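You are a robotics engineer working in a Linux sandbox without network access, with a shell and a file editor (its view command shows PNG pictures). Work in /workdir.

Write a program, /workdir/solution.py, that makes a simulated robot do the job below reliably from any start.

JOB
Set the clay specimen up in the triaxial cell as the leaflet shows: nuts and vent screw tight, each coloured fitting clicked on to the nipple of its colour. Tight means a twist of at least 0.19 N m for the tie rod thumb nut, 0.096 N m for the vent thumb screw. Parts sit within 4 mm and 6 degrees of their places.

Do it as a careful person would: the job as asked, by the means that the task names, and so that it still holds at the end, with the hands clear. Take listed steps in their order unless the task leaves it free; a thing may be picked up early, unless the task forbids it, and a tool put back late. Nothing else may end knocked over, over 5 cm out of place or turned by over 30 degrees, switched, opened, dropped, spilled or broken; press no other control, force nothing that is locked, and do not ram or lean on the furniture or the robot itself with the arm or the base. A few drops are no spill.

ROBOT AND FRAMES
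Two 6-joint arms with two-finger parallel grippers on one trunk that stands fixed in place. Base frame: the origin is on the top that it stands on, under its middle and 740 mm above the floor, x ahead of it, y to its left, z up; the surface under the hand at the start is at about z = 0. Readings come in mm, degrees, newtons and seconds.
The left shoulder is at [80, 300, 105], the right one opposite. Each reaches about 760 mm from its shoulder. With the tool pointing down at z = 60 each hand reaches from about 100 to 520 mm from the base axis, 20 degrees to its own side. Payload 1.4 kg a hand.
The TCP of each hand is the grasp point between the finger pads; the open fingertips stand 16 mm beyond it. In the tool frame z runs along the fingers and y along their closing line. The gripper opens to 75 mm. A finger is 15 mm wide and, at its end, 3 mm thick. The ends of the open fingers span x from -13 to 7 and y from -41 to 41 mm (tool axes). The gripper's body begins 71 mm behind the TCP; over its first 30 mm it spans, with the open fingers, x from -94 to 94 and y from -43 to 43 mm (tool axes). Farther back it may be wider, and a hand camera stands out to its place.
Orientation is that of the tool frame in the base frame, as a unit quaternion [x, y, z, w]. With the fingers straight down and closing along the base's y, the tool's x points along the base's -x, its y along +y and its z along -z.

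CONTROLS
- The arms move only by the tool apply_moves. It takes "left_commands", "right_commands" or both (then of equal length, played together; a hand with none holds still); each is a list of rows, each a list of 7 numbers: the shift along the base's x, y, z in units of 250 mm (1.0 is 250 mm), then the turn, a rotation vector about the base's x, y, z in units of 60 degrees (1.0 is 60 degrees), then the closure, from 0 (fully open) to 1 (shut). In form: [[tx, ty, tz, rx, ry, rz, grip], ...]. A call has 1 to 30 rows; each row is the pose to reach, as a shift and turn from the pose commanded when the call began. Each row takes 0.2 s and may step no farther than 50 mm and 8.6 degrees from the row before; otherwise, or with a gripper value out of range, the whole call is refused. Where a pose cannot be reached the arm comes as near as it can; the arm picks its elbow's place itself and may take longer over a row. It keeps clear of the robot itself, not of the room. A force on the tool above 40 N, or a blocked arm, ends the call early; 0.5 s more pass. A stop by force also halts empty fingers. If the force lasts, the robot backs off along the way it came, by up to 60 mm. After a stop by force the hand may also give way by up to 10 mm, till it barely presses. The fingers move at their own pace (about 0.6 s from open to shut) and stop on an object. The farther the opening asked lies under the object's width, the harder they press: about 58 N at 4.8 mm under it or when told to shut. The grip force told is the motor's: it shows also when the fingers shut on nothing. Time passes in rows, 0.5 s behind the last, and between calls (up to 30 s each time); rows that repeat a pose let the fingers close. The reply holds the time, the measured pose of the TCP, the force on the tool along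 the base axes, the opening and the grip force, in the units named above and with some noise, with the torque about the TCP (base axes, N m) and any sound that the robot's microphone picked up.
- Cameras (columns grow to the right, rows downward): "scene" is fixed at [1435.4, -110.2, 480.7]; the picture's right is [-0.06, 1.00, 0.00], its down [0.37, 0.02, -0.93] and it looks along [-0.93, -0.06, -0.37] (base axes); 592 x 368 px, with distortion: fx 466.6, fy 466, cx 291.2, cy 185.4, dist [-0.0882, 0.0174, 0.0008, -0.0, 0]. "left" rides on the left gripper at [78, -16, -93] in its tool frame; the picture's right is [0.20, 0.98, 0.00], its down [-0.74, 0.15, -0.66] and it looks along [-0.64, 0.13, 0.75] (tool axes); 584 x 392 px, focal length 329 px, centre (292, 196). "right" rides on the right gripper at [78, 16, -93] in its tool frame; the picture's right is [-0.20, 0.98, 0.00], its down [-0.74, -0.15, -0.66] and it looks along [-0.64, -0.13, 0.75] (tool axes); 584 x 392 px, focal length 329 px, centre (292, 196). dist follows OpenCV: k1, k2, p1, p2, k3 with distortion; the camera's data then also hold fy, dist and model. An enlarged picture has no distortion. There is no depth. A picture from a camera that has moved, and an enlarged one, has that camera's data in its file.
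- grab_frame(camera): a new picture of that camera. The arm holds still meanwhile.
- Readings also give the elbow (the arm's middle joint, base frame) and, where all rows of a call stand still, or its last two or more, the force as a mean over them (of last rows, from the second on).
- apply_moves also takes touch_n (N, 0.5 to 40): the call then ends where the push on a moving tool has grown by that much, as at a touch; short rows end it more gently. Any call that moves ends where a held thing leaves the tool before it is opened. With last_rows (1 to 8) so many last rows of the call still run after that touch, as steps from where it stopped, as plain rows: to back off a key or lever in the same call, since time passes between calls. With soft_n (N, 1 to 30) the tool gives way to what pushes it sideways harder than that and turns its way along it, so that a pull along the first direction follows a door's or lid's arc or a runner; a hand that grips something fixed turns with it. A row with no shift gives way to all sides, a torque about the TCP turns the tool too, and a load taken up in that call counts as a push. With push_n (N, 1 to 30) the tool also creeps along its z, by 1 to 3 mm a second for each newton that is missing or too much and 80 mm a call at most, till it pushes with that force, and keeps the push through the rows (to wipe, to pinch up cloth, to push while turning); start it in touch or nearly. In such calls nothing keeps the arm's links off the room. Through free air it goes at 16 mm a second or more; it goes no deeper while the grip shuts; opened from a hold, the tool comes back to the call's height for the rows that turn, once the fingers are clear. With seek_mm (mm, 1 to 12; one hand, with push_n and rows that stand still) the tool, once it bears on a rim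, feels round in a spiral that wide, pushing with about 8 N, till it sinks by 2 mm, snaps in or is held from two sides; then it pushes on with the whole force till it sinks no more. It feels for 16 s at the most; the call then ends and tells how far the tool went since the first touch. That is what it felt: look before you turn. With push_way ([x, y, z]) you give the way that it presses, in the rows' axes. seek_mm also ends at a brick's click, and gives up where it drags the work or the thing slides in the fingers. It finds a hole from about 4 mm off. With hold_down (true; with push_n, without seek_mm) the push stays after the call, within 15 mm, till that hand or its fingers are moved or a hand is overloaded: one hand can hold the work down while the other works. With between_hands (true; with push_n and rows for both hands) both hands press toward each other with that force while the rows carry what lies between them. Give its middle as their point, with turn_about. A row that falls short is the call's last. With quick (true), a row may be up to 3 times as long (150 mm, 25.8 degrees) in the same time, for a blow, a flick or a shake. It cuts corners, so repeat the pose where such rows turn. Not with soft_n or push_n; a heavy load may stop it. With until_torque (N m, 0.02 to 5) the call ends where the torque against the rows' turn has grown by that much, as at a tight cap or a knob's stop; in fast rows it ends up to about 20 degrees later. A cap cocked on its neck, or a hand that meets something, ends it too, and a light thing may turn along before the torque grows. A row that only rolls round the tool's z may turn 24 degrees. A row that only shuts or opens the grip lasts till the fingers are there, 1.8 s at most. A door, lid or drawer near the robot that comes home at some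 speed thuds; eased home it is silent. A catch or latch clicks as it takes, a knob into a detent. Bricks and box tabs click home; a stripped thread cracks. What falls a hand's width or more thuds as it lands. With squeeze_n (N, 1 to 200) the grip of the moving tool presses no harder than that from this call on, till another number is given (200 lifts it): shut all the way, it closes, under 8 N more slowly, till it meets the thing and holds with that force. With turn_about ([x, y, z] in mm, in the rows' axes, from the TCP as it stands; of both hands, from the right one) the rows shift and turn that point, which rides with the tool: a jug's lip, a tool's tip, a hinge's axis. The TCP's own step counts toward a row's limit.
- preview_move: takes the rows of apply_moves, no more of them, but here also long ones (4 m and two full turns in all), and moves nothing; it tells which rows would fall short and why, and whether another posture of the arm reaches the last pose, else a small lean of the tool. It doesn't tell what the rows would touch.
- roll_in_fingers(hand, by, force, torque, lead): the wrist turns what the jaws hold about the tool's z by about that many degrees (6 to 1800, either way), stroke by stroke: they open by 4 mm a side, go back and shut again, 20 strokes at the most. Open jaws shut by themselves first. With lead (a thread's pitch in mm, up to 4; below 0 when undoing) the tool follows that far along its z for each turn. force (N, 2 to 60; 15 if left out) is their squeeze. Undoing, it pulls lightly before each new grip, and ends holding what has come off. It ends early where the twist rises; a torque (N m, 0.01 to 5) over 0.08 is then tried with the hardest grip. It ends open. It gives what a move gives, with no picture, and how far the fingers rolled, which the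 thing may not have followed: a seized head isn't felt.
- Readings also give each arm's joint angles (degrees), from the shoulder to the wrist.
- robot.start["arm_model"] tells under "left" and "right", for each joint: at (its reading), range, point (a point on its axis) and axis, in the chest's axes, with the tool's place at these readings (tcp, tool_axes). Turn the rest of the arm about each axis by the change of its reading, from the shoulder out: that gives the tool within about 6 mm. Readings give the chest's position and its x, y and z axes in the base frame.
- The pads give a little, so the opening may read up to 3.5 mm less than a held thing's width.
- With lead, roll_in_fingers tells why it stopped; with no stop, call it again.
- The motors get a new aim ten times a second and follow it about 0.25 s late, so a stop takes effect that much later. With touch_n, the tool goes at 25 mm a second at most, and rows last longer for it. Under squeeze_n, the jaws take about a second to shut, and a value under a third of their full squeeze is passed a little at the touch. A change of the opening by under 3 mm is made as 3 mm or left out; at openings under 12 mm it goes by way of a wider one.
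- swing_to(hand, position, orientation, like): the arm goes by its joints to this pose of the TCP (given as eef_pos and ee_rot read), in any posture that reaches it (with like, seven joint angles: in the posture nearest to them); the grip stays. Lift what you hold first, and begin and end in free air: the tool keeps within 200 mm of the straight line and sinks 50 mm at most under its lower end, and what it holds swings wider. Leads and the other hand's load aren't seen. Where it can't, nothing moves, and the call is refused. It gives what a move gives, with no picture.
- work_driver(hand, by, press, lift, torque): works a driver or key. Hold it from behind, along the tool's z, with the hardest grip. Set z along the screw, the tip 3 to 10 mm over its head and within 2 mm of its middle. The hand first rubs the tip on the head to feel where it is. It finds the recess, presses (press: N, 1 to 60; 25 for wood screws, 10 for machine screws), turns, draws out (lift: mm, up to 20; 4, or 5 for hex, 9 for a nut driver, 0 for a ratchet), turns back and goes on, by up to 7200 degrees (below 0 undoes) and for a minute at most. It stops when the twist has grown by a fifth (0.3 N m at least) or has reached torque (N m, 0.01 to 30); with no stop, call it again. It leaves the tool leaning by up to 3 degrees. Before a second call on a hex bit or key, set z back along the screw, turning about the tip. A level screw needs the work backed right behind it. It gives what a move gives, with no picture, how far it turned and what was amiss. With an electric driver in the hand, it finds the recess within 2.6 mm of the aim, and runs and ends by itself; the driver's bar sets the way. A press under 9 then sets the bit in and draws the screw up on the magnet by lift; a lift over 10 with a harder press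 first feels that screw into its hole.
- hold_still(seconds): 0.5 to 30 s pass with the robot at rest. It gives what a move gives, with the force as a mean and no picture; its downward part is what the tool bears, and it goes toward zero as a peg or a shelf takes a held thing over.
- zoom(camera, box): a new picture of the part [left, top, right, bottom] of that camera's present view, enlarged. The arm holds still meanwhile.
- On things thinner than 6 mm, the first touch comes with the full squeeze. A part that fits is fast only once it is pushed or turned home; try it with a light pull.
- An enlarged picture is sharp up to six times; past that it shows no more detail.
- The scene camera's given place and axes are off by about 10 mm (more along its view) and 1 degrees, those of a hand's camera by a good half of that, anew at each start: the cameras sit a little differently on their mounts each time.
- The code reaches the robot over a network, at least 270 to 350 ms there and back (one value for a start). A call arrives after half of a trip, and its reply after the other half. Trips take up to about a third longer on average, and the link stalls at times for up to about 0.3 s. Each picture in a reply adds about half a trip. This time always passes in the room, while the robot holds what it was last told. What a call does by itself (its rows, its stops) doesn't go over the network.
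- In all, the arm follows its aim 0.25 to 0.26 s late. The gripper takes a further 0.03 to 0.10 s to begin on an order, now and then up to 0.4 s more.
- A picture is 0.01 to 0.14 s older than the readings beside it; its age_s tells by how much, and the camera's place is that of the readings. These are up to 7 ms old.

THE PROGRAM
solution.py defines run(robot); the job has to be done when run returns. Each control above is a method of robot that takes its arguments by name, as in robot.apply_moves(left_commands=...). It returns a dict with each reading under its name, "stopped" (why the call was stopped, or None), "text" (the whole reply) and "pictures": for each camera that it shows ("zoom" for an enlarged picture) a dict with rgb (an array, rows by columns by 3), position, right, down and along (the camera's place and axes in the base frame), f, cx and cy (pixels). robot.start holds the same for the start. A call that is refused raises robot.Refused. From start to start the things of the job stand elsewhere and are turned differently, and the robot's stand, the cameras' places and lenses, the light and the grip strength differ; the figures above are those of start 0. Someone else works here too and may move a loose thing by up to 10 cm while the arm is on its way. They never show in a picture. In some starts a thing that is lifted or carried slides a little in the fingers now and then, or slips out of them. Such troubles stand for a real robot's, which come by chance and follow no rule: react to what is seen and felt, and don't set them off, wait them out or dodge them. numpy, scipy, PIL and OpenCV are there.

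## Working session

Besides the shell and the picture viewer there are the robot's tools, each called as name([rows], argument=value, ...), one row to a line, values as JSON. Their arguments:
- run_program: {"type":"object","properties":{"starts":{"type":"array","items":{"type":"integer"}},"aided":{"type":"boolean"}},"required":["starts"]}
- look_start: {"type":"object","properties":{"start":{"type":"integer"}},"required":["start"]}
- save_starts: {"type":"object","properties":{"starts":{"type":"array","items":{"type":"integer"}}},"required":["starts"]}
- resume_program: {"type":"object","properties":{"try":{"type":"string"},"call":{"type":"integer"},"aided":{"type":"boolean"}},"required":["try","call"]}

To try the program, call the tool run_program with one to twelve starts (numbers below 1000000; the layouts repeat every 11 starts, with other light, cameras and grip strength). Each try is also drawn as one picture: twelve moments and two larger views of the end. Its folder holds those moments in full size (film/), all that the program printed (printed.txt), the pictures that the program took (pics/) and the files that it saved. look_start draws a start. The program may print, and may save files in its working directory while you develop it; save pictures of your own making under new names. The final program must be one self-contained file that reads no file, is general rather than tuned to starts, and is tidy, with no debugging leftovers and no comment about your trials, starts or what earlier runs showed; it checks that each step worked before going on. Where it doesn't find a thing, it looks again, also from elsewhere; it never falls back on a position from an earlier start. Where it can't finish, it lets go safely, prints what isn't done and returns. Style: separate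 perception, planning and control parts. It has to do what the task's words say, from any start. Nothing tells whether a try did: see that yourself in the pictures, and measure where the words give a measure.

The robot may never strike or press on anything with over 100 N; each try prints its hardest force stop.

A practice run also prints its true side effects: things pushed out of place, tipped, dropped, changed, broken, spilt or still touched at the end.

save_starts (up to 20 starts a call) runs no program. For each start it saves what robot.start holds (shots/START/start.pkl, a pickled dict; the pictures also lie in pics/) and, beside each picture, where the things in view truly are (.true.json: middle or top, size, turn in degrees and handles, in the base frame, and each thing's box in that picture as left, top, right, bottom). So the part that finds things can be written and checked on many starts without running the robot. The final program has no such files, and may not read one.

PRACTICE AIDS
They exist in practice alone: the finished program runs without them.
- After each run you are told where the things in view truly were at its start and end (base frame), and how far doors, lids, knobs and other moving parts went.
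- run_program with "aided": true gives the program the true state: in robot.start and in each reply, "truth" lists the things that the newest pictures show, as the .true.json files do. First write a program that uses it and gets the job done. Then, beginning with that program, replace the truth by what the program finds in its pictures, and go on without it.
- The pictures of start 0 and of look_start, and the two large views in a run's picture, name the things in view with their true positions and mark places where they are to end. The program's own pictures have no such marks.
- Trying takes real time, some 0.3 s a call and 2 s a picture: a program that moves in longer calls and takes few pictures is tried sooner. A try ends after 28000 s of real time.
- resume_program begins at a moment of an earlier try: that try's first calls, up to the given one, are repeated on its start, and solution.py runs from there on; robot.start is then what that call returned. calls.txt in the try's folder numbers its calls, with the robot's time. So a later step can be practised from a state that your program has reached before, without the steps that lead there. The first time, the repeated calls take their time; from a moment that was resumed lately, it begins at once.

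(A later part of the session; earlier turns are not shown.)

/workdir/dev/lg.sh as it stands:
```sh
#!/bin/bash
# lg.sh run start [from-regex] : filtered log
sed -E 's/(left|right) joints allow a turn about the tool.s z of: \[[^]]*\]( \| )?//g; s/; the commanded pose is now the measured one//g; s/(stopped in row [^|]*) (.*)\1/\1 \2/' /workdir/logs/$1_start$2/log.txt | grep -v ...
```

View /workdir/runs/063_start332/film.png

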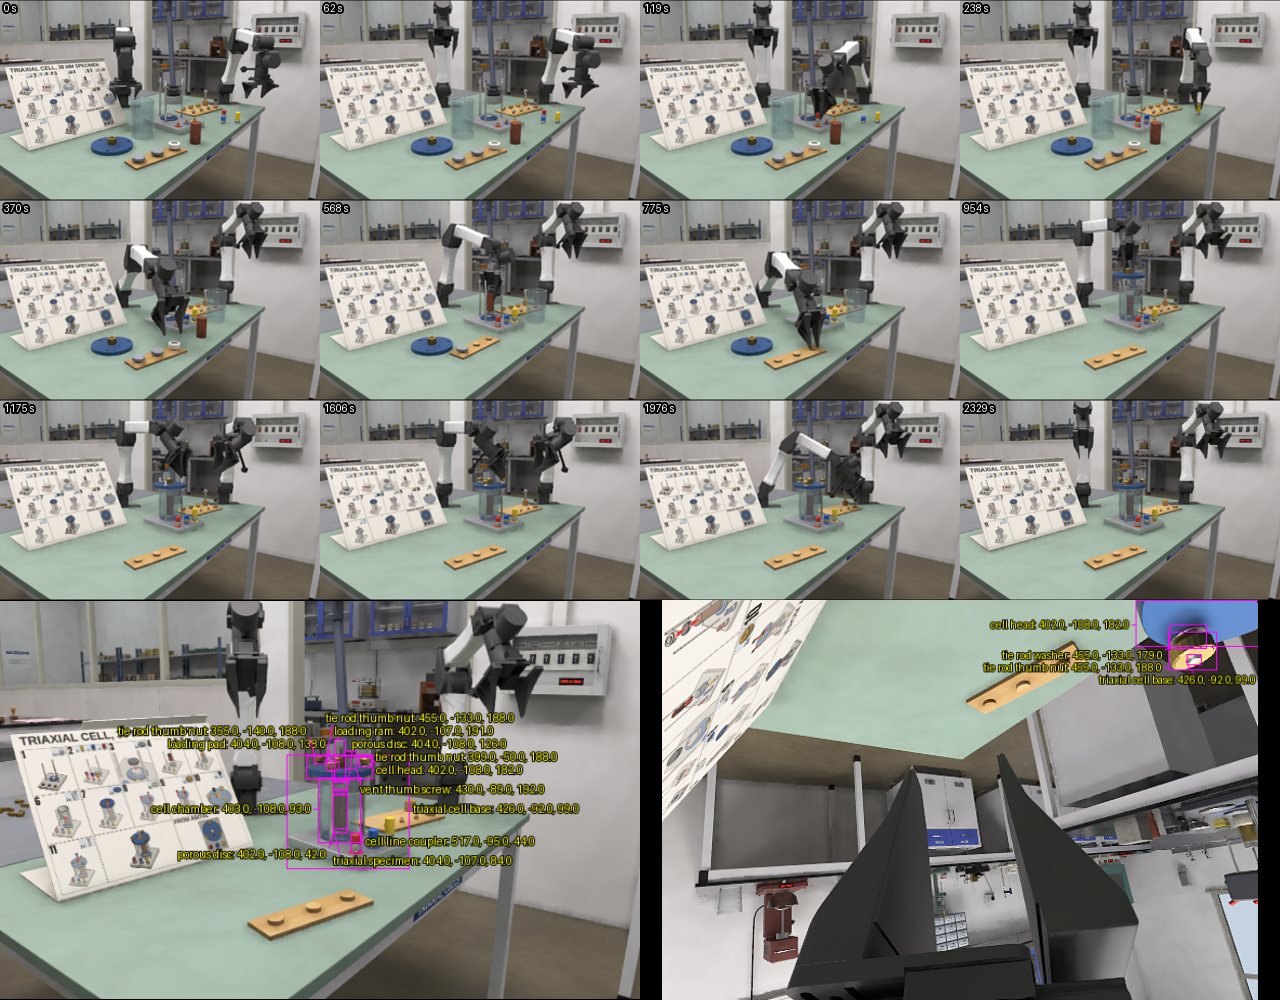

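```bash
cd /workdir && W=260 dev/lg.sh 063 330 'tighten_nut' | head -120
```

```text
## tighten_nut(2,) try0 t1833 c1120 real2092
  arc (46, -18, 66)
  at r[425.  -79.8 226.4] miss[ 2.  -0.6 -1.2] c1122 w39.6 
  look#120 c1126 True [0.95] 1s hand[ 2.  -0.3 -1. ][ 0.2 -0.2  0.1] nut[ 0.1 -0.   0.1]0E[-0.3 -1.2 -0.6]
  z 180.39
  settle 1.2 1.1,0.2,-0.4
  shut 25.4 miss[ 0.3  0.7 -0.6] F58.2
  twist 0.00 miss[-2. -2. -1.] az-18
  shut 25.7 miss[ 1.   1.4 -0.1] F57.9
  twist -0.03 miss[-0.5 -2.3 -0.3] az-18
  shut 25.4 miss[1.  2.  0.7] F57.6
  twist 0.01 miss[-0.1 -2.6  0.7] az-18
  shut 25.0 miss[ 1.3  1.8 -0.1] F57.8
  twist 0.06 miss[-0.4 -2.4 -0.4] az-18
  shut 25.2 miss[0.6 1.6 0.9] F57.9
  call1146 t1895 stopped in row 6 (right hand): the torque grew by the amount asked
  twist 0.05 miss[ 0.  0. -0.] az36
## tighten_nut(1,) try0 t1900 c1149 real2228
  arc (46, -24, 66)
  at r[ 494.2 -148.8  226.5] miss[-1.3 -0.1 -1.2] c1152 w39.1 
  look#121 c1156 True [0.98] 1s hand[ 2.8 -1.2 -1.2][ 0.3 -0.1  0. ] nut[ 0.3  0.2 -0.3]-0E[-0.7 -1.3 -0.8]
  z 180.20
  settle 1.5 0.6,-0.4,-1.3
  shut 25.2 miss[ 0.9 -1.  -1.3] F58.1
  twist 0.08 miss[-3.6 -3.2 -1.4] az-24
  shut 25.2 miss[1.3 0.1 0.2] F58.3
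  twist 0.05 miss[-2.2 -3.7 -0.1] az-23
  shut 25.2 miss[1.3 0.5 1.3] F57.6
  twist 0.14 miss[-2.1 -3.7  0.6] az-23
  shut 25.2 miss[1.4 0.6 0.5] F58.5
  call1172 t1953 stopped in row 7 (right hand): the torque grew by the amount asked
  twist -0.11 miss[ 0.1 -0.2  0.1] az30
## tighten_nut(0,) try0 t1958 c1175 real2345
  arc (34, -24, 60)
  at r[ 399.2 -171.8  228.2] miss[ 0.3  0.5 -0.7] c1178 w39.1 
  look#122 c1182 True [0.91] 1s hand[ 2.4  0.  -1.2][ 0.1 -0.2  0.2] nut[ 0.2 -0.6 -0.1]-0E[-0.2 -1.6 -0.6]
  z 180.45
  settle 1.5 0.8,0.5,-1.9 0.4,0.5,-1.4
  shut 25.7 miss[ 0.3  0.3 -1.7] F58.9
  twist 0.02 miss[-2.3 -2.3 -2. ] az-24
  shut 25.4 miss[ 0.5  0.5 -0.4] F57.9
  twist 0.00 miss[-1.9 -2.5 -0.4] az-24
  shut 25.2 miss[0.5 0.5 0.5] F58.2
  twist 0.00 miss[-1.9 -2.6  0.3] az-23
  shut 25.2 miss[ 0.3  0.2 -0.9] F57.9
  twist 0.01 miss[-2.5 -2.4 -1.3] az-24
  shut 25.4 miss[ 0.5  0.7 -0.4] F57.6
  call1203 t2021 stopped in row 13 (right hand): the torque grew by the amount asked
  twist -0.05 miss[ 0.1 -0.1 -0. ] az-14
## tighten_nut(2,) try0 t2026 c1206 real2481
  arc (46, -18, 66)
  at r[423.9 -79.7 227.7] miss[ 0.9 -0.6  0. ] c1209 w39.4 
  look#123 c1213 True [0.92] 1s hand[ 2.4 -0.9 -1. ][ 0.2 -0.1  0.2] nut[-0.  -0.4 -1.1]0E[-0.4 -1.4 -0.7]
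  z 179.32
  settle 0.7 0.9,-0.3,2.2 0.5,0.0,-0.5
  shut 25.2 miss[ 0.6 -0.1 -1.2] F58.0
  call1218 t2046 stopped in row 2 (right hand): the torque grew by the amount asked
  twist 0.04 miss[-0. -0.  0.] az65
## start_vent() try0 t2050 c1221 real2510
  at l[347.9 298.7 297.9] miss[ 0.6 -0.   2. ] c1222 w74.9 
  at r[143.8 108.   94.9] miss[ 1.7  2.9 -0.4] c1225 w39.1 
  look#124 c1228 True [0.84] 1s hand[ 7.8 -2.7 -0.5][0.1 1.  0.7] vent screw[-1.2  0.2 -0.4]0E[ 5.6 -1.7 -0.4]
  settle 1.1 0.1 0.1,-0.3,-1.5 -0.2,-1.0,-1.6 -0.1,-1.0,-1.6 0.4,0.4,-0.9
  shut 19.2 miss[ 0.2  0.1 -0.3] F17.4
  close_on vent screw az132 t45 True
  in_hand#125 c1237  [0.97] 0s grasp[-1.1  1.7  0.2][ 2.5  1.7 -0. ]
  at r[463.4 -96.5 243.5] miss[-0.6  0.7 -1.1] c1238 w19.2 
  at l[441.5 109.6 241.5] miss[2.3 1.8 1.9] c1240 w74.9 
  place_hand#126 c1242  [0.92] 0s hand[ 1.2 -0.4 -1. ][-0.3  0.2 -0.1]
  in_hand#127 c1243  [0.94] 0s grasp[-2.7 -1.  -1.7][-0.8  2.5 -0. ]
  look#128 c1250 True [0.89] 1s hand[ 2.   0.  -0.8][-0.2 -0.3 -0. ] grasp[ 0.6  0.2 -0.8][-0.4  0.3  0. ]E[-0.1 -1.9 -0.5]
  insert -0.7,0.1,-4.5 -0.6,-0.1,-2.4 -0.6,-0.1,-2.4 1.6,-1.4,0.9 1.0,-1.4,0.2 0.5,-1.2,0.1 0.3,-1.0,-0.3 0.1,1.0,0.7 0.2,1.0,1.5 -0.7,0.6,-0.8 -0.3,0.7,0.1 0.2,0.2,-0.5 0.3,0.3,-0.3 0.4,0.2,0.6
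  descend 0.3,0.1,-0.1
  press 2.5 miss[0.7 0.5 0.1] F[0.2 1.4 2.6] tilt45/45 
  press 0 miss[-0.1 -1.1 -0.1] F[1.5 0.8 1. ] tilt45/45 
  released vent screw at [468.9 -95.5 169. ] off[-0.4 -1.3  0. ] t2119
  look#129 c1271 True [0.85] 1s hand[0.5 2.3 0.1][ 0.1 -0.3  0.4] vent screw[ 0.6  0.3 -0.7]0E[ 0.  -1.7 -0.4]
## tighten_vent() try0 t2122 c1271 real2597
  arc (46, -6, 66)
  at r[ 461.1 -110.7  247.2] miss[-1.3  0.3 -3.2] c1273 w33.1 
  look#130 c1277 True [0.98] 1s hand[ 2.7 -1.5 -0.4][-0.1  0.1 -0. ] vent screw[-0.2  0.2  0.1]-0E[-0.2 -1.5 -0.2]
  z 174.25
  settle 1.2 0.8,-2.1,-1.0 -0.4,0.1,-1.1
  call1281 t2142 stopped in row 5 (right hand): the held thing left the tool
  !!! stopped in row 5 (right hand): the held thing left the tool tighten_vent>run_down>play 
  at l[349.7 300.8 299.6] miss[0.6 1.8 2.9] c1283 w74.9 
## tighten_vent() try1 t2147 c1283 real2630
  arc (46, -6, 66)
  !!! there is no free way for the right arm tighten_vent>run_down>straddle>go>travel 
## tighten_vent() try2 t2149 c1284 real2658
  arc (46, -6, 66)
  !!! there is no free way for the right arm tighten_vent>run_down>straddle>go>travel 
## tighten_vent() try3 t2170 c1285 real2690
  arc (46, -6, 66)
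  !!! there is no free way for the right arm tighten_vent>run_down>straddle>go>travel 
  at l[350.2 300.7 298.3] miss[0.2 0.8 3.3] c1287 w74.9 
## end t2223 c1287 real2765 cpu228
```

```bash
cd /workdir && W=400 dev/lg.sh 063 338 'start_vent' | head -90
```

```text
## start_vent() try0 t2056 c1257 real2422
  at l[347.1 300.6 296.8] miss[-0.2 -0.3  2.2] c1258 w75.0 
  at r[195.5 170.2  95.3] miss[-0.7 -0.5 -0. ] c1261 w38.8 
  look#129 c1264 True [0.84] 1s hand[ 3.1 -4.2 -1.1][0.7 0.8 0.1] vent screw[-3.9  1.2 -0.5]1E[ 2.8 -1.7 -0.4]
  settle 0.7 0.4,0.1,0.5
  shut 19.2 miss[-0.1  0.  -2.1] F16.4
  close_on vent screw az108 t45 True
  in_hand#130 c1269  [1.0] 0s grasp[-0.4  2.3  0.4][ 3.   0.6 -0. ]
  at r[467.4 -57.1 242.7] miss[ 0.2  4.1 -0. ] c1270 w19.2 
  at l[447.7 142.8 201.9] miss[ 1.5  2.2 -0.5] c1272 w75.0 
  place_hand#131 c1274  [0.91] 0s hand[-1.1  2.6 -0.1][-0.2  0.2  0. ]
  in_hand#132 c1275  [0.97] 0s grasp[0.5 0.3 1.3][ 1.6 -3.6  0. ]
  look#133 c1282 True [0.9] 1s hand[-0.9  1.  -0.4][-0.3 -0.2  0.2] grasp[-1.8 -0.8 -1. ][-2.8  5.8 -0.1]E[-3.6  0.4  0.1]
  FEEL False miss[-4.5  0.1 -1. ] after -1.0,-0.8,-2.0 -1.0,-0.8,0.2 -1.0,-0.8,0.1 0.6,-0.7,-4.3 0.2,-1.0,-3.3 0.8,-0.7,-1.4 0.7,-0.7,-0.5 -0.1,0.5,0.2 -0.1,0.4,0.1 -0.6,0.0,-0.0 0.2,0.4,0.9 0.4,0.6,0.9 -0.2,0.2,0.3 -0.2,0.2,1.3 0.0,0.4,2.6 0.1,0.4,4.2
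  look#134 c1308 True [0.91] 1s hand[ 0.3  0.6 -1. ][-0.   0.3  0.1] grasp[ 1.4  0.4 -0.6][ 0.5 -1.7  0. ]E[-3.6  1.3 -0.3]
  !!! the vent screw is caught on its way down start_vent>install>put_screw>start_on>insert>check_free -1.2,-0.3,-10.3 -1.1,-0.3,-8.7 -1.1,-0.3,-8.1 -0.7,-0.2,-8.6 -0.5,-0.6,-7.3 -0.6,-0.7,-6.1 -0.8,-0.7,-5.0 -2.3,-1.4,14.1 0.5,0.2,20.0
  at l[349.5 300.4 297.1] miss[-0.9 -0.2  3. ] c1315 w75.0 
## start_vent() try1 t2156 c1315 real2623
  at r[467.5 -61.6 242.5] miss[-0.8 -0.1 -0.6] c1316 w19.2 
  at l[446.9 144.  201.8] miss[ 0.1  2.2 -0.6] c1318 w75.0 
  place_hand#135 c1320  [0.9] 1s hand[-0.3  3.3 -0.2][-0.2  0.2 -0. ]
  in_hand#136 c1321  [0.99] 0s grasp[-0.1 -0.   0.4][ 0.9 -1.3  0. ]
  look#137 c1328 True [0.9] 1s hand[ 0.4  0.9 -0.7][-0.3 -0.3  0. ] grasp[ 0.4  0.3 -0.5][-0.7  0.7 -0. ]E[-2.4  1.2 -0.1]
  insert -1.2,-0.3,-4.5 -1.1,-0.2,-2.2 0.8,0.6,0.6 -1.5,2.1,-3.4 -1.2,1.7,-2.6 -0.5,-0.2,0.1 0.2,-0.4,-0.1 -0.5,-0.8,-0.6 -0.2,-0.6,0.3 0.3,-0.4,0.2 0.7,-0.2,0.7 0.3,-0.6,0.8 0.6,-0.4,0.9 0.4,-0.5,1.1 0.6,-0.4,2.3
  descend 0.6,-0.4,0.2
  press 2.5 miss[ 0.9 -0.3  0.6] F[-0.2  0.4  1.8] tilt42/42 
  press 0 miss[ 0.9 -1.9  0.4] F[5.  2.8 5.1] tilt42/42 
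  released vent screw at [474.4 -58.  169. ] off[ 0.6 -1.2  0. ] t2198
  look#138 c1350 True [0.89] 1s hand[-0.2  1.3 -0.2][ 0.2 -0.4  0.5] vent screw[ 0.3 -0.   0. ]0E[-2.9  1.3  0.3]
## tighten_vent() try0 t2201 c1350 real2700
  arc (46, 6, 60)
  at r[464.4 -71.2 250.5] miss[-0.4  1.8 -0.6] c1353 w33.2 
  look#139 c1357 True [0.98] 1s hand[-0.1  1.4 -0.2][-0.1 -0.1  0.1] vent screw[-0.2  0.2  0.3]-0E[-3.1  1.4  0.6]
  z 175.09
  settle 1.4 0.1,-0.9,-1.0
  call1360 t2224 stopped in row 5 (right hand): the held thing left the tool
  !!! stopped in row 5 (right hand): the held thing left the tool tighten_vent>run_down>play 
  at l[350.4 302.2 294.2] miss[-0.4  2.4 -0.4] c1362 w75.0 
## tighten_vent() try1 t2229 c1362 real2735
  arc (46, 6, 66)
  at r[465.9 -70.1 247.8] miss[-0.5  3.6 -3.6] c1365 w34.7 
  look#140 c1368 True [0.93] 1s hand[ 0.1  1.1 -0.3][-0.1 -0.  -0.2] vent screw[-0.  -1.  -0.2]0E[-3.1  0.4  0.4]
  z 174.86
  settle 1.3 0.4,-0.8,-1.0
  look#141 c1375 True [0.95] 1s hand[ 0.  -1.6  0.2][-0.1  0.1  0.4] vent screw[-0.  -0.2  0. ]-0E[-3.1  0.2 -0.3]
  z 174.24
  look#142 c1380 True [0.88] 1s hand[-0.8  0.9 -0.1][0.1 0.1 0.2] vent screw[-0.2 -0.2  0.2]-0E[-3.3  0.   0.3]
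  z 173.75
  look#143 c1385 True [0.9] 1s hand[0.2 0.4 0.1][-0. -0. -0.] vent screw[ 0.2 -0.1  0.1]0E[-3.  -0.1  0.6]
  z 173.14
  look#144 c1390 True [0.88] 1s hand[ 0.6 -1.6  0. ][-0.1 -0.  -0.1] vent screw[-0.1  0.   0. ]-0E[-3.1 -0.1 -0. ]
  z 172.50
  look#145 c1395 True [0.87] 1s hand[-0.7  1.   0.1][-0.1  0.   0.2] vent screw[-0. -0. -0.]-0E[-3.1 -0.1  0.3]
  z 171.80
  look#146 c1400 True [0.91] 1s hand[ 0.6 -0.8 -0.1][ 0.1 -0.  -0.2] vent screw[-0.1 -0.   0. ]0E[-3.2 -0.1 -0.4]
  z 171.14
  look#147 c1405 True [0.93] 1s hand[-0.9  1.  -0. ][-0.1  0.   0.2] vent screw[-0.  -0.1  0.1]-0E[-3.2 -0.2  0.1]
  z 170.56
  look#148 c1410 True [0.93] 1s hand[ 0.8 -1.   0.1][ 0.  -0.1 -0.1] vent screw[0.3 0.  0.1]0E[-2.9 -0.1  0.5]
  z 170.00
  look#149 c1415 True [0.92] 1s hand[-0.   0.9 -0.1][-0.   0.   0.1] vent screw[ 0.3 -0.   0.1]-0E[-2.6 -0.1 -0.1]
  z 169.39
  look#150 c1419 True [0.86] 1s hand[ 0.4 -0.5  0. ][ 0.  -0.1 -0. ] vent screw[0.  0.  0.2]0E[-2.6 -0.1 -0.3]
  z 169.23
  look#151 c1423 True [0.89] 1s hand[ 0.2 -0.3 -0. ][ 0.   0.  -0.1] vent screw[0.  0.  0.2]-0E[-2.6 -0.1 -0.3]
  z 169.25
  shut 18.9 miss[-0.4  0.4  0.9] F32.5
  call1425 t2396 stopped in row 3 (right hand): the torque grew by the amount asked
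  twist 0.04 miss[ 0.2 -0.1  0. ] az63
## set_ram() try0 t2401 c1428 real2999
  at r[125.4 134.4 136.5] miss[ 2.6 -0.1  3.2] c1431 w40.0 
  look#152 c1434 True [0.87] 0s hand[ 2.2 -2.4 -0.8][0.7 0.4 0.6] ram[-1.3  0.6 -0.2]0E[ 0.9 -0.4 -0.2]
  settle 0.7 0.8,-0.2,0.8 0.8,-0.2,0.8 0.3,0.4,0.5
  shut 21.4 miss[ 0.1  0.  -1.3] F21.3
  close_on ram az84 t49 True
  in_hand#153 c1441  [0.97] 0s grasp[0.7 2.5 0.4][ 2.  -0.5  0. ]
  at r[450.3 -89.4 304. ] miss[-0.8 -0.6 -3.9] c1442 w21.4 
  at l[448.9 145.3 204.1] miss[1.3 5.1 1.6] c1444 w75.0 
  place_hand#154 c1446  [0.91] 0s hand[0.8 2.5 0.4][-0.1  0.2 -0.1]
  in_hand#155 c1447  [0.96] 0s grasp[-1.9 -0.9  0.3][-0.4  0.6  0. ]
  look#156 c1454 True [0.92] 1s hand[1.9 2.5 0.3][-0.1  0.2  0.1] grasp[ 0.6  0.3 -0.5][-0.1  0.4  0. ]E[-1.8  1.1  0.6]
  insert -0.7,-0.3,-6.8 -1.0,-0.1,-2.1 -0.9,-0.1,-2.1 0.4,-0.1,1.0 -0.2,-0.4,0.2 0.4,0.0,-0.0 0.3,-0.0,-0.4 0.3,-0.1,-0.2 0.2,-0.2,0.5 -1.2,0.1,-0.0 -1.2,-0.1,1.1 -0.6,0.2,2.1 0.1,0.6,1.8 0.4,-0.3,1.6 0.6,-0.2,2.0
  descend 0.6,-0.3,1.4 0.4,-0.3,2.0 0.2,-0.0,2.3 0.1,-0.2,1.0 0.9,0.1,2.9 0.0,-0.4,2.5 0.3,-0.2,1.6 0.1,-0.1,1.7 0.2,0.6,1.4
  press 1.5 miss[0.2 0.1 0.1] F[2.  0.6 1.5] tilt48/48 
  press 0 miss[0.6 0.3 0.8] F[ 0.  -0.1  0.7] tilt48/48 
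  released ram at [456.8 -84.  146. ] off[0.7 0.3 0. ] t2472
  look#157 c1483 True [0.93] 1s hand[-0.8 -0.8  0.1][-0.1 -0.3  0.2] ram[ 0.1 -0.2 -0.2]0E[-1.8  0.5 -0.2]
  at r[ 347.1 -298.8  296.1] miss[-1.   2.1  1.1] c1484 w35.3 
  at l[350.8 301.9 297.4] miss[-0.5  1.9  1. ] c1485 w75.0 
## end t2484 c1485 real3098 cpu167
```

```bash
cd /workdir && grep -h heard logs/063_*/log.txt | sed -E 's/.*(heard: [^|]*).*/\1/' | sort | uniq -c; W=330 dev/lg.sh 063 331 'pile_disc\(122' | head -60; echo; W=260 dev/lg.sh 063 333 "connect\('blue" | head -30;  echo; W=260 dev/lg.sh 063 340 "park" | head -40
```

```text
     30 heard: snap
      1 heard: snap 


## park('chamber',) try0 t298 c182 real305
  at r[ 514.1 -227.4  174.1] miss[ 1.2 -2.1 -0.8] c184 w28.5 
  look#14 c187 True [0.85] 1s hand[-2.1 -4.4 -5.4][-1.6 -0.  -1.4] chamber[-0.  -0.1 -0. ]-0E[-3.8  3.3 -0. ]
  settle 2.3 .0,0.7 0.9,1.0,0.5 -0.3,0.8,-2.0 -0.3,0.5,-2.1 -0.4,0.0,-2.2
  shut 0.0 miss[ 3.1 -0.3  2.3] F37.5
  close_on chamber az6 t55 False
  search#15 c211 True [0.92] 2s chamber[-13.  -14.9   0. ]0E[-2.9  2.4  0. ]
  at r[ 501.5 -238.7  176.1] miss[1.7 1.7 1.2] c213 w28.5 
  look#16 c216 True [0.93] 1s hand[-3.2 -0.6 -6.1][-1.3 -0.8 -0.8] chamber[-0.2  0.4  0.1]-0E[-3.   2.8  0.1]
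  settle 0.4 -0.1,0.4,0.1
  shut 0.0 miss[2.9 1.2 2.1] F37.3
  close_on chamber az6 t55 False
  search#17 c236 True [0.88] 3s chamber[-5.3  0.1 -0.1]-0E[-3.3  1.9  0. ]
  at r[ 494.7 -241.1  177.3] miss[ 0.3 -1.3  2.4] c238 w28.1 
  look#18 c241 True [0.83] 1s hand[-3.4  4.4 -7.8][-0.7  0.1 -0.3] chamber[-0.7  0.8  0.1]0E[-4.   2.7  0.1]
  settle 0.8 0.2,1.2,0.2 0.5,0.5,0.4
  shut 0.0 miss[ 0.5 -0.1  0.4] F39.2
  close_on chamber az6 t55 False
  search#19 c262 True [0.83] 3s chamber[-3.8  7.4 -0.1]0E[-2.8  2.1  0. ]
  at r[ 490.2 -232.2  176.6] miss[ 0.3 -0.6  1.7] c264 w28.1 
  look#20 c267 True [0.89] 1s hand[-4.6 -1.8 -6.8][-1.  -0.8  0.8] chamber[-0.4  0.8  0.2]0E[-3.1  2.9  0.2]
  settle 0.5 0.3,-1.2,0.5 0.3,-1.2,0.5 -0.2,-0.0,-0.5
  shut 0.0 miss[3.6 1.3 3.9] F40.5
  close_on chamber az6 t55 False
  !!! the chamber could not be gripped park>fetch 
## park('chamber',) try1 t408 c274 real398
  at r[ 490.9 -231.2  178.2] miss[ 1.4 -0.4  3.1] c276 w28.1 
  look#21 c279 True [0.87] 1s hand[1.7 0.2 7.3][-0.3  0.1 -0.6] chamber[ 0.3 -0.3  0.1]0E[-2.8  5.6  0.3]
  settle 6.9 3.1,0.9,6.5 3.6,0.6,5.7 3.6,0.6,5.7 3.6,0.6,5.6 4.2,0.2,5.5
  close_on chamber az6 t55 False
  search#22 c301 True [0.91] 3s chamber[-0.8 -2.7 -0.3]-0E[-2.6  1.9  0. ]
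  at r[ 487.9 -232.   173.2] miss[-1.1  1.9 -1.7] c303 w28.1 
  look#23 c306 True [0.83] 1s hand[-3.  -2.3 -4.3][-0.5 -0.1 -0.1] chamber[-0.8  1.   0.1]0E[-3.5  3.   0.1]
  settle 0.5 -0.2,-0.3,-0.3
  shut 0.0 miss[1.6 0.4 3.4] F37.5
  close_on chamber az6 t55 False
  search#24 c326 True [0.93] 3s chamber[  6.7 -16.4  -0.1]-0E[-3.8  1.5  0. ]
  at r[ 494.8 -247.7  177.8] miss[0.1 1.6 2.9] c328 w27.7 
  look#25 c331 True [0.92] 1s hand[-3.6  4.1 -7.4][-1.2 -0.8 -0.5] chamber[0.3 1.3 0.3]-0E[-3.5  2.8  0.3]
  settle 0.6 0.9,0.6,0.8 0.8,0.3,0.8 0.2,0.3,-0.5sed: -e expression #1, char 16: Unmatched ( or \(
sed: -e expression #1, char 16: Unmatched ( or \(
```

```bash
cd /workdir && cat src/g_plan.py src/g_tasks.py
```

```text
# =====================================================================================
# Planning: clearances and paths
# =====================================================================================
FINGERS = {sign: finger_shape(sign) for sign in (1, -1)}
PALMS = {side: palm_shape(side) for side in SIDE_SIGN}
LINKS = [Shape().drum(55, -55, length + 55) for length in (UPPER_ARM, norm(FOREARM), WRIST_DROP)]
FULL_OPENING = 75.0
LINK_RADIUS, OWN_RADIUS = 39.0, 62.0


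class Space:
    """The room that one arm has among the bodies, with a given opening and load.

    `load` is a shape and its pose in the tool's frame. The hand may touch the bodies in
    `by_hand` and the load those in `by_load` (None there stands for the table).
    """

    def __init__(self, model, bodies, opening, load=None, by_hand=(), by_load=()):
        self.model = model
        self.movers = [(FINGERS[sign], Pose(None, (0, sign * opening / 2, 0)), by_hand) for sign in FINGERS]
        self.movers.append((PALMS[model.side], Pose(), ()))
        if load:
            self.movers.append((*load, by_load))
        self.bodies = [(body, body.pose.inverse(), body.pose(body.shape.skin)) for body in bodies]
        self.tops = [skin[:, 2].max() for _, _, skin in self.bodies]
        self.middles = np.array([body.middle for body in bodies])
        self.extents = np.array([body.shape.extent for body in bodies])

    def hand_gap(self, tool, limit):
        """How near the hand and its load come to anything, if it is nearer than the limit."""
        for shape, local, allowed in self.movers:
            pose = tool @ local
            points, back = pose(shape.skin), pose.inverse()
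            if None not in allowed:
                limit = min(limit, points[:, 2].min())
            apart = np.linalg.norm(self.middles - pose(shape.middle), axis=1) - self.extents - shape.extent
            for i in np.flatnonzero(apart < limit):
                body, inverse, skin = self.bodies[i]
                if body not in allowed:
                    limit = min(body.shape.gap(inverse(points), limit), shape.gap(back(skin), limit))
        return limit

    def gap(self, joints, limit):
        tool, (root, shoulder, elbow, bend, wrist, _), axes = self.model.chain(joints)
        knee = elbow + np.cross(bend - elbow, axes[2]) / 10
        ends = ((shoulder, elbow, 6), (elbow - 10 * axes[2], elbow + 10 * axes[2], 2), (knee, bend, 9),
                (bend, wrist, 3), (wrist, wrist + 50 * unit(np.cross(axes[2], bend - wrist)), 2))
        links = np.vstack([np.linspace(*end) for end in ends])
        near = min(limit + LINK_RADIUS, links[:, 2].min())
        lowest = links[:, 2].min()
        for (body, inverse, _), top in zip(self.bodies, self.tops):
            if top > lowest - near:
                near = body.shape.gap(inverse(links), near)
        near -= LINK_RADIUS
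        if joints[2] > 110:
            own = np.vstack([np.linspace(root * (1, 1, 0), root, 4), np.linspace(shoulder, elbow, 9)])
            near = PALMS[self.model.side].gap(tool.inverse()(own), near + OWN_RADIUS) - OWN_RADIUS
        return self.hand_gap(tool, near)

    def ease(self, poses):
        """How freely the arm takes all these poses: about 1 at best, and under 0 if it cannot."""
        room, gap, postures = 18.0, 16.0, []
        for pose in poses:
            postures.append(self.model.solve(pose))
            room = min(room, self.model.room(postures[-1]) - 1)
            if room < 0:
                return -1.0
        for joints in postures:
            gap = self.gap(joints, gap)
            if gap < 2:
                return -1.0
        room, gap = room / 18, (gap - 2) / 14
        twisted = max(abs(joints[4] - 90) / 250 + abs(joints[5]) / 500 for joints in postures)
        return min(room, gap) * (0.8 + 0.1 * (room + gap) - twisted)

    def sweep(self, a, b):
        """About how far any part of the hand moves between two postures."""
        return float(np.abs(b - a) @ (600, 600, 520, 330, 260, 150)) * DEG

    def passable(self, a, b, margin):
        """Whether the straight way between two postures keeps the margin that each posture needs."""
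        length, done = max(self.sweep(a, b), 1e-6), 0.0
        while done < length:
            joints = a + (b - a) * done / length
            gap, needed = self.gap(joints, 90), margin(joints)
            if gap < needed:
                return False
            done += max(gap - needed / 2, 5)
        return True

    def route(self, start, goal, wanted):
        """Postures that lead from start to goal in straight steps, or None.

        The margin grows from what there is at the two ends to the wanted one.
        """
        ends = [(end, self.gap(end, wanted + 1) - 1) for end in (start, goal)]

        def margin(joints):
            return min(wanted, *(gap + 0.08 * self.sweep(joints, end) for end, gap in ends))

        if self.passable(start, goal, margin):
            return [start, goal]
        chance = np.random.default_rng(0)
        trees = [[[start]], [[goal]]]
        for turn in range(600):
            own, other = trees[turn % 2], trees[1 - turn % 2]
            wish = start + (goal - start) * chance.uniform(-0.2, 1.2)
            wish = wish + chance.normal((0, -14, -5, 0, 0, 0), (15, 15, 15, 20, 15, 25)) * (1 + turn / 200)
            wish = np.clip(wish, JOINT_LOW + (8, 8, 20, 8, 8, 8), JOINT_HIGH - 8)
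            branch = min(own, key=lambda path: self.sweep(path[-1], wish))
            step = branch[-1] + (wish - branch[-1]) * min(1, chance.uniform(60, 400) / self.sweep(branch[-1], wish))
            if self.gap(step, 50) < wanted or not self.passable(branch[-1], step, margin):
                continue
            own.append(branch + [step])
            facing = min(other, key=lambda path: self.sweep(path[-1], step))
            if self.passable(step, facing[-1], margin):
                path = own[-1] + facing[::-1]
                return self.straighten(path[::-1] if turn % 2 else path, margin)
        return None

    def straighten(self, path, margin):
        if len(path) <= 2:
            return path
        last = next((i for i in range(len(path) - 1, 1, -1) if self.passable(path[0], path[i], margin)), 1)
        return [path[0]] + self.straighten(path[last:], margin)


# =====================================================================================
# Planning: grips, places and viewpoints (azimuths and tilts in degrees)
# =====================================================================================
CORNER = np.array([6.2, 0.0, 15.4])  # of the pads, in the tool's frame: the lowest point of a tilted hand
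AZIMUTHS = np.arange(-180, 180, 6.0)
STROKE = 114.0


def tool_at(point, azimuth, tilt):
    """The tool's pose with the pads' corner at a point."""
    return Pose(aim(azimuth, tilt), point) @ Pose(None, -CORNER)


def ahead(tool):
    """The level direction in which the fingers point."""
    return unit(np.cross(tool.rot[:, 1], UP))


def raised(tool, back, up):
    return tool.shifted(UP * up - back * ahead(tool))


class Grip(NamedTuple):
    """One way of gripping a body."""
    body: Body
    azimuth: float
    tilt: float
    side: int = 0

    @property
    def point(self):
        hold = HOLDS[self.body.name]
        return self.body.pose(hold.at) + hold.low * UP + self.side * hold.off * heading((self.azimuth + 90) * DEG)

    @property
    def held(self):
        return self.tool().inverse() @ self.body.pose

    def tool(self, share=0.0):
        """The tool's pose at the grip, or this share of the way out to where it looks from."""
        clear = max(32, self.body.shape.bounds[1][2] - HOLDS[self.body.name].low + 16)
        return raised(tool_at(self.point, self.azimuth, self.tilt), 15 * share, clear * share)


class Seat(Frame):
    """Where a part's foot is to go.

    `way` lists points (back, up) of its way in. A `keyed` part has to be turned as the seat is.
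    `gate` is the direction from the seat's x axis in which the hand has to come in between the rods.
    """

    def __init__(self, local, parent=None, way=((0, 0), (0, 30)), keyed=False, gate=None):
        super().__init__(local, parent)
        self.way, self.keyed, self.gate = way, keyed, gate

    def azimuths(self, held):
        if self.keyed:
            return [(self.pose.yaw + bearing(held.inverse().rot[:, 1])) / DEG - 90]
        return AZIMUTHS if self.gate is None else [self.pose.yaw / DEG + self.gate]

    def tool(self, held, azimuth, back=0.0, up=0.0):
        """The tool's pose that has the part upright on its way to the seat."""
        choices, hand = self.azimuths(held), held.inverse()
        azimuth = choices[0] if len(choices) == 1 else azimuth
        return raised(upright(self.pose.pos, (azimuth + 90) * DEG - bearing(hand.rot[:, 1])) @ hand, back, up)


class Planner:
    """Chooses how the arms go about a step. It moves nothing."""

    def __init__(self, bodies, arms):
        self.bodies, self.arms = bodies, arms
        self.table, self.parked = None, []

    def named(self, name):
        return next(body for body in self.bodies if body.name == name)

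    def mark_table(self):
        """The table reaches at least as far as the arms and the things that stand on it."""
        points = np.vstack([*(body.pose(body.shape.skin) for body in self.bodies),
                            *(arm_root(arm.side) * (1, 1, 0) for arm in self.arms)])
        self.table = ConvexHull(points[points[:, 2] < 10, :2]).equations

    def inland(self, points):
        return -(points[..., :2] @ self.table[:, :2].T + self.table[:, 2]).max(axis=-1)

    def clearance(self, points, without):
        return np.min([body.shape.distance(body.pose.inverse()(points)) for body in self.bodies if body not in without],
                      axis=0)

    def space(self, arm, opening, without=(), by_hand=()):
        """The room for the hand alone, as if the other arm were away."""
        return Space(arm.model, [body for body in self.bodies if body not in without], opening, by_hand=by_hand)

    def surroundings(self, arm, more=(), by_load=()):
        """The room for the arm as it is, with its load."""
        things = [body for body in self.bodies if arm.load not in body.chain()]
        return Space(arm.model, [*things, *more], arm.opening, arm.load and (arm.load.shape, arm.held), (), by_load)

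    def route(self, arm, goal, margin):
        """A way to a posture, past the other arm, or None."""
        space = self.surroundings(arm, [body for other in self.arms if other is not arm
                                        for body in (other.palm, *other.links)])
        if space.gap(goal, 30) < self.surroundings(arm).gap(goal, 30):
            return None
        return space.route(arm.posture, goal, margin) or space.route(arm.posture, goal, margin / 2)

    def seat_space(self, arm, body, seat):
        without = [body] + (seat.parent.family(self.bodies) if seat.gate is not None else [])
        return self.space(arm, HOLDS[body.name].width + 10, without, [None, seat.parent])

    @staticmethod
    def way_in(space, seat, held):
        """The ease and the azimuth of the best way to a seat."""
        return max((space.ease(seat.tool(held, azimuth, *point) for point in seat.way), azimuth)
                   for azimuth in seat.azimuths(held))

    def azimuth(self, arm, seat):
        ease, azimuth = self.way_in(self.seat_space(arm, arm.load, seat), seat, arm.held)
        if ease < 0 and len(seat.azimuths(arm.held)) > 1:
            raise Trouble(f'the {arm.load.name} cannot go to its seat as it is held')
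        return azimuth

    def grips(self, arm, body):
        """For each tilt and side, the grips that the arm can take on a body, with their ease."""
        hold = HOLDS[body.name]
        space = self.space(arm, hold.opening, by_hand=[None, body, body.parent])
        for tilt in hold.tilts:
            for side in (1, -1) if hold.off else (0,):
                grips = [Grip(body, azimuth, tilt, side) for azimuth in AZIMUTHS]
                rated = [(space.ease(map(grip.tool, (0, 1))), grip) for grip in grips]
                yield sorted((pair for pair in rated if pair[0] > 0), key=lambda pair: -pair[0])

    def grip(self, arm, body, seats):
        """The ease, the grip and the seat with which a body is best brought to one of the seats."""
        best, spaces = (0.0, None, None), [self.seat_space(arm, body, seat) for seat in seats]
        for rated in self.grips(arm, body):
            for rank, (seat, space) in enumerate(zip(seats, spaces)):
                for taking, grip in rated if seat.keyed else rated[:1]:
                    if taking * 0.9 ** rank > best[0]:
                        giving = self.way_in(space, seat, grip.held)[0]
                        ease = min(taking, giving) * (0.9 + 0.1 * max(taking, giving)) * 0.9 ** rank
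                        best = max(best, (ease, grip, seat), key=lambda choice: choice[0])
            if best[0] > 0.72:
                break
        return best

    def parking(self, arm, body, count=6):
        """Free places, the one that is least in the arm's way first."""
        if body.name == 'pad':
            return [Seat(Pose(None, (x, 56, PLATE_TOP)), self.named('base')) for x in (58, -58)]
        radius, _, height = body.shape.bounds[1]
        root, base, rest = arm_root(arm.side) * (1, 1, 0), self.named('base').pose, self.named('rest').pose
        pulled = rest.shifted(130 * unit(root - rest.pos))
        goals = [base.pos, base(70 * heading(30 * DEG))]
        if body.name != 'head':
            goals += [*pulled([(90, 0, 0), (-90, 0, 0)]), *rest([(70, 0, 0), (0, 0, 0)]),
                      *(other.pose.pos for other in (self.named('head'), *self.parked) if other is not body)]
        lanes = np.vstack([np.linspace(goal, goal + unit(root - goal) * min(150 + 3 * height, norm(root - goal)), 25)
                           for goal in np.multiply(goals, (1, 1, 0))])
        spots = grid(np.arange(150, 750, 15), np.arange(-500, 400, 15), 0)
        reach = np.linalg.norm(spots - root, axis=1)
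        merit = (np.minimum(self.clearance(spots + 4 * UP, [body]) - radius, 50) * 2
                 + np.minimum(np.linalg.norm(spots[:, None] - lanes, axis=2).min(axis=1) - radius, 80) * 2
                 - np.abs(reach - 490) / 4 - np.linalg.norm(spots - body.pose.pos, axis=1) / 30)
        merit[self.inland(spots) < radius - 10] = -np.inf
        seats = []
        for _ in range(count):
            spot = spots[merit.argmax()]
            merit[np.linalg.norm(spots - spot, axis=1) < 50] = -np.inf
            seats.append(Seat(upright(spot)))
        return seats

    def stopovers(self, arm, body, seat):
        """Places on the table in which a keyed body is turned well for its seat, the best first."""
        start, rated = body.pose, []
        for spot in self.parking(arm, body, 3):
            for yaw in np.arange(-90, 61, 15):
                body.place(upright(spot.pose.pos, seat.pose.yaw + yaw * DEG))
                rated.append((self.grip(arm, body, [seat])[0], Seat(body.pose, keyed=True)))
        body.place(start)
        return [stop for ease, stop in sorted(rated, key=lambda pair: -pair[0]) if ease > 0.3]

    def reach(self, arm, body):
        """The ease of the best grip on a body."""
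        return max((rated[0][0] for rated in self.grips(arm, body) if rated), default=0.0)

    def hook(self, arm, rest):
        """The tool's poses that put the held ram behind the rest and swing its near end in, and where that ends."""
        start, pad = rest.pose, self.named('pad')
        swung = [start.turned(turn * DEG * UP, start((-75, 0, 0))) for turn in range(0, 43, 3)]
        for count in range(3, len(swung) - 1):
            rest.place(swung[count])
            if self.reach(arm, pad) > 0.45:
                break
        rest.place(start)

        def tool(point, azimuth, lean):
            foot = point + np.sin(lean * DEG) * (6 * UP + 6 * heading(azimuth * DEG)) - UP
            return Seat(upright(foot)).tool(arm.held, azimuth).turned(lean * DEG * heading((azimuth - 90) * DEG), foot)

        space, behind = self.surroundings(arm, by_load=[None, rest]), start((86, -45, 0))
        ways = grid(bearing(behind - arm_root(arm.side)) / DEG + np.arange(-12, 28, 3), np.arange(0, 37, 3))
        ease, *way = max((space.ease([tool(behind, *way)]) * (1 - way[1] / 100), *way) for way in ways)
        if ease < 0:
            raise Trouble('the disc rest is too far off')
        return [tool(behind, *way)] + [tool(pose((86, -36, 0)), *way) for pose in swung[:count + 2]], swung[count]

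    def slide(self, arm, rest, goals, worth=lambda: 1.0):
        """The grip and the goal for sliding the rest to one of the goals, the earlier the better.

        `worth` rates a goal while the rest stands there.
        """
        start, family, post = rest.pose, rest.family(self.bodies), Pose(None, HOLDS['rest'].at)
        grips = sorted((pair for rated in self.grips(arm, rest) for pair in rated), key=lambda pair: -pair[0])
        space, best = self.space(arm, HOLDS['rest'].width, family, [None]), (0.0, None, None)
        for rank, goal in enumerate(goals):
            keen = 1 - 0.5 * rank / len(goals)
            if not grips or best[0] > 0.75 * grips[0][0] * keen:
                break
            path = [between(start @ post, goal @ post, share) @ post.inverse() for share in (1, 0.5, 0.25, 0.75)]
            if self.clearance(np.vstack([pose(rest.shape.skin) for pose in path]), family).min() < 12:
                continue
            rest.place(goal)
            keen *= worth()
            rest.place(start)
            for taking, grip in grips:
                if taking * keen > best[0] * 1.05:
                    ease = min(taking, space.ease(pose @ grip.held.inverse() for pose in path)) * keen
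                    best = max(best, (ease, grip, goal), key=lambda choice: choice[0])
        return best

    def slide_in(self, arm, rest):
        """A slide of the rest that brings all that it carries into easy reach."""
        root, loads = arm_root(arm.side) * (1, 1, 0), rest.family(self.bodies)[1:]
        way = unit(rest.pose.pos - root)
        reach = max(far for far in range(450, 760, 5)
                    if arm.model.room(arm.model.solve(tool_at(root + far * way + 17 * UP, bearing(way) / DEG, 49))) > 8)
        post, ends = rest.pose(HOLDS['rest'].at), np.array([(90, 0, 0), (-90, 0, 0)])
        goals = [rest.pose.turned(UP * turn * DEG, post).shifted((x, y, 0))
                 for x, y, turn in grid(np.arange(-210, 1, 15), np.arange(-120, 121, 20), np.arange(-48, 49, 12))]
        goals = [goal for goal in goals if self.inland(goal(ends)).min() > 10
                 and max(norm((goal(load.local.pos) - root)[:2]) for load in loads) < reach]
        goals.sort(key=lambda goal: np.linalg.norm(goal(ends) - rest.pose(ends), axis=1).sum())

        def worth():
            space = self.space(arm, HOLDS['disc'].opening, by_hand=[None, rest, *loads])
            return min(max(space.ease(map(Grip(load, bearing(way) / DEG + turn, tilt).tool, (0, 1)))
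                           for turn, tilt in grid(np.arange(-45, 46, 15), (43, 46, 49))) for load in loads)

        return self.slide(arm, rest, goals, worth)

    def slide_back(self, arm, rest, home):
        """A slide of the rest to where it stood, or as near to that as the arm gets."""
        inward, post = unit((arm_root(arm.side) - home.pos) * (1, 1, 0)), home(HOLDS['rest'].at)
        goals = [home.turned(UP * turn * DEG, post).shifted(short * inward)
                 for short, turn in grid(np.arange(0, 46, 5), (0, 8, -8, 16))]
        goals = sorted((goal for goal in goals if apart(goal, home)[0] < 40), key=lambda goal: np.dot(apart(goal, home), (1, 1)))
        return self.slide(arm, rest, goals)

    def arc(self, arm, body):
        """The tilt and the two azimuths between which the hand has room to turn a screw."""
        hold, best = HOLDS[body.name], (0.0, None)
        space, corner = self.space(arm, hold.width + 12, [body]), body.pose.pos + hold.low * UP
        for tilt in range(46, 25, -4):
            eases = [space.ease(tool_at(corner - drop * UP, azimuth, tilt) for drop in (7, -2, -30)) for azimuth in AZIMUTHS]
            for steps in range(5, int(STROKE / 6) + 1):
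                least = np.min([np.roll(eases, -k) for k in range(steps + 1)], axis=0)
                merit, first = steps * min(least.max(), 0.25), AZIMUTHS[least.argmax()]
                best = max(best, (merit + 0.1 * least.max(), (tilt, first, first + 6 * steps)), key=lambda choice: choice[0])
        return best[1]

    def free_turn(self, arm, pose, axis):
        """Angles through which the hand can turn its load clockwise from a pose."""
        space, turns = self.space(arm, arm.opening, [arm.load]), [0.0]
        while turns[-1] > -90 and space.ease(
                raised(pose.turned((turns[-1] - 6) * DEG * UP, axis), 0, up) for up in (0, 32)) > 0.1:
            turns.append(turns[-1] - 6)
        return turns

    def viewpoints(self, arm, point, turns=(-50, -25, 0, 25, 50), rolls=(-35, 0, 35)):
        """Postures, well clear of everything, from which the hand camera looks at a point."""
        space, mount, found = self.space(arm, FULL_OPENING), arm.camera.local, []
        for distance, tilt, turn, roll in grid((260, 340), (0, 12, 24, 36), turns, rolls):
            rot = aim(bearing(point - arm_root(arm.side)) / DEG + turn, tilt) @ rot_z(roll * DEG)
            pose = Pose(rot, point - rot @ mount(distance * unit([0, -0.25, 1])))
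            posture = arm.model.solve(pose)
            if arm.model.room(posture) > 12 and space.gap(posture, 45) > 40 and SIDE_SIGN[arm.side] * pose.pos[1] < 150:
                found.append(posture)
        return found

    def calibration(self, arm, count=6):
        """The viewpoints of the base that tell the most about the arm's errors."""
        postures = self.viewpoints(arm, self.named('base').pose((0, -20, 50)))
        slopes = [arm.model.predict(posture, arm.model.factors(posture))[1] for posture in postures]
        covariance, chosen = arm.model.covariance, []
        while slopes and len(chosen) < count:
            doubts = [rows @ covariance @ rows.T + ArmModel.SCATTER for rows in slopes]
            best = int(np.argmax(np.linalg.det(doubts)))
            rows = slopes.pop(best)
            covariance = covariance - covariance @ rows.T @ np.linalg.solve(doubts[best], rows @ covariance)
            chosen.append(postures.pop(best))
        return chosen

    def side_view(self, arm, point):
        """A posture from which the hand camera sees a point across the other arm's way of looking."""
        space, mount, best = self.space(arm, FULL_OPENING), arm.camera.local, (-np.inf, None)
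        for side, height, turn, tilt in grid(np.arange(75, 131, 10), (-40, 0, 40), (0, 15, 30), np.arange(26, 57, 6)):
            rot = aim(side + 180 + turn, tilt)
            tool = Pose(rot, point + 340 * heading(side * DEG) + height * UP - rot @ mount.pos)
            across, down, along = (tool @ mount).inverse()(point)
            posture = arm.model.solve(tool)
            merit = min(arm.model.room(posture), 12) / 6 - abs(side - 95) / 30 - abs(across / along) + height / 200
            if merit > best[0] and -0.45 < down / along < -0.12 and arm.model.room(posture) > 4 and space.gap(posture, 40) > 30:
                best = (merit, posture)
        return best[1]

    def aside(self, arm):
        """A posture in which the arm is out of the way."""
        space, sign = self.space(arm, FULL_OPENING), -SIDE_SIGN[arm.side]
        postures = [arm.model.solve(Pose(aim(sign * turn, 35), arm_root(arm.side) + 290 * heading(sign * turn * DEG) + 190 * UP))
                    for turn in (45, 30, 15, 0)]
        return max(postures, key=lambda posture: space.gap(posture, 70))
```

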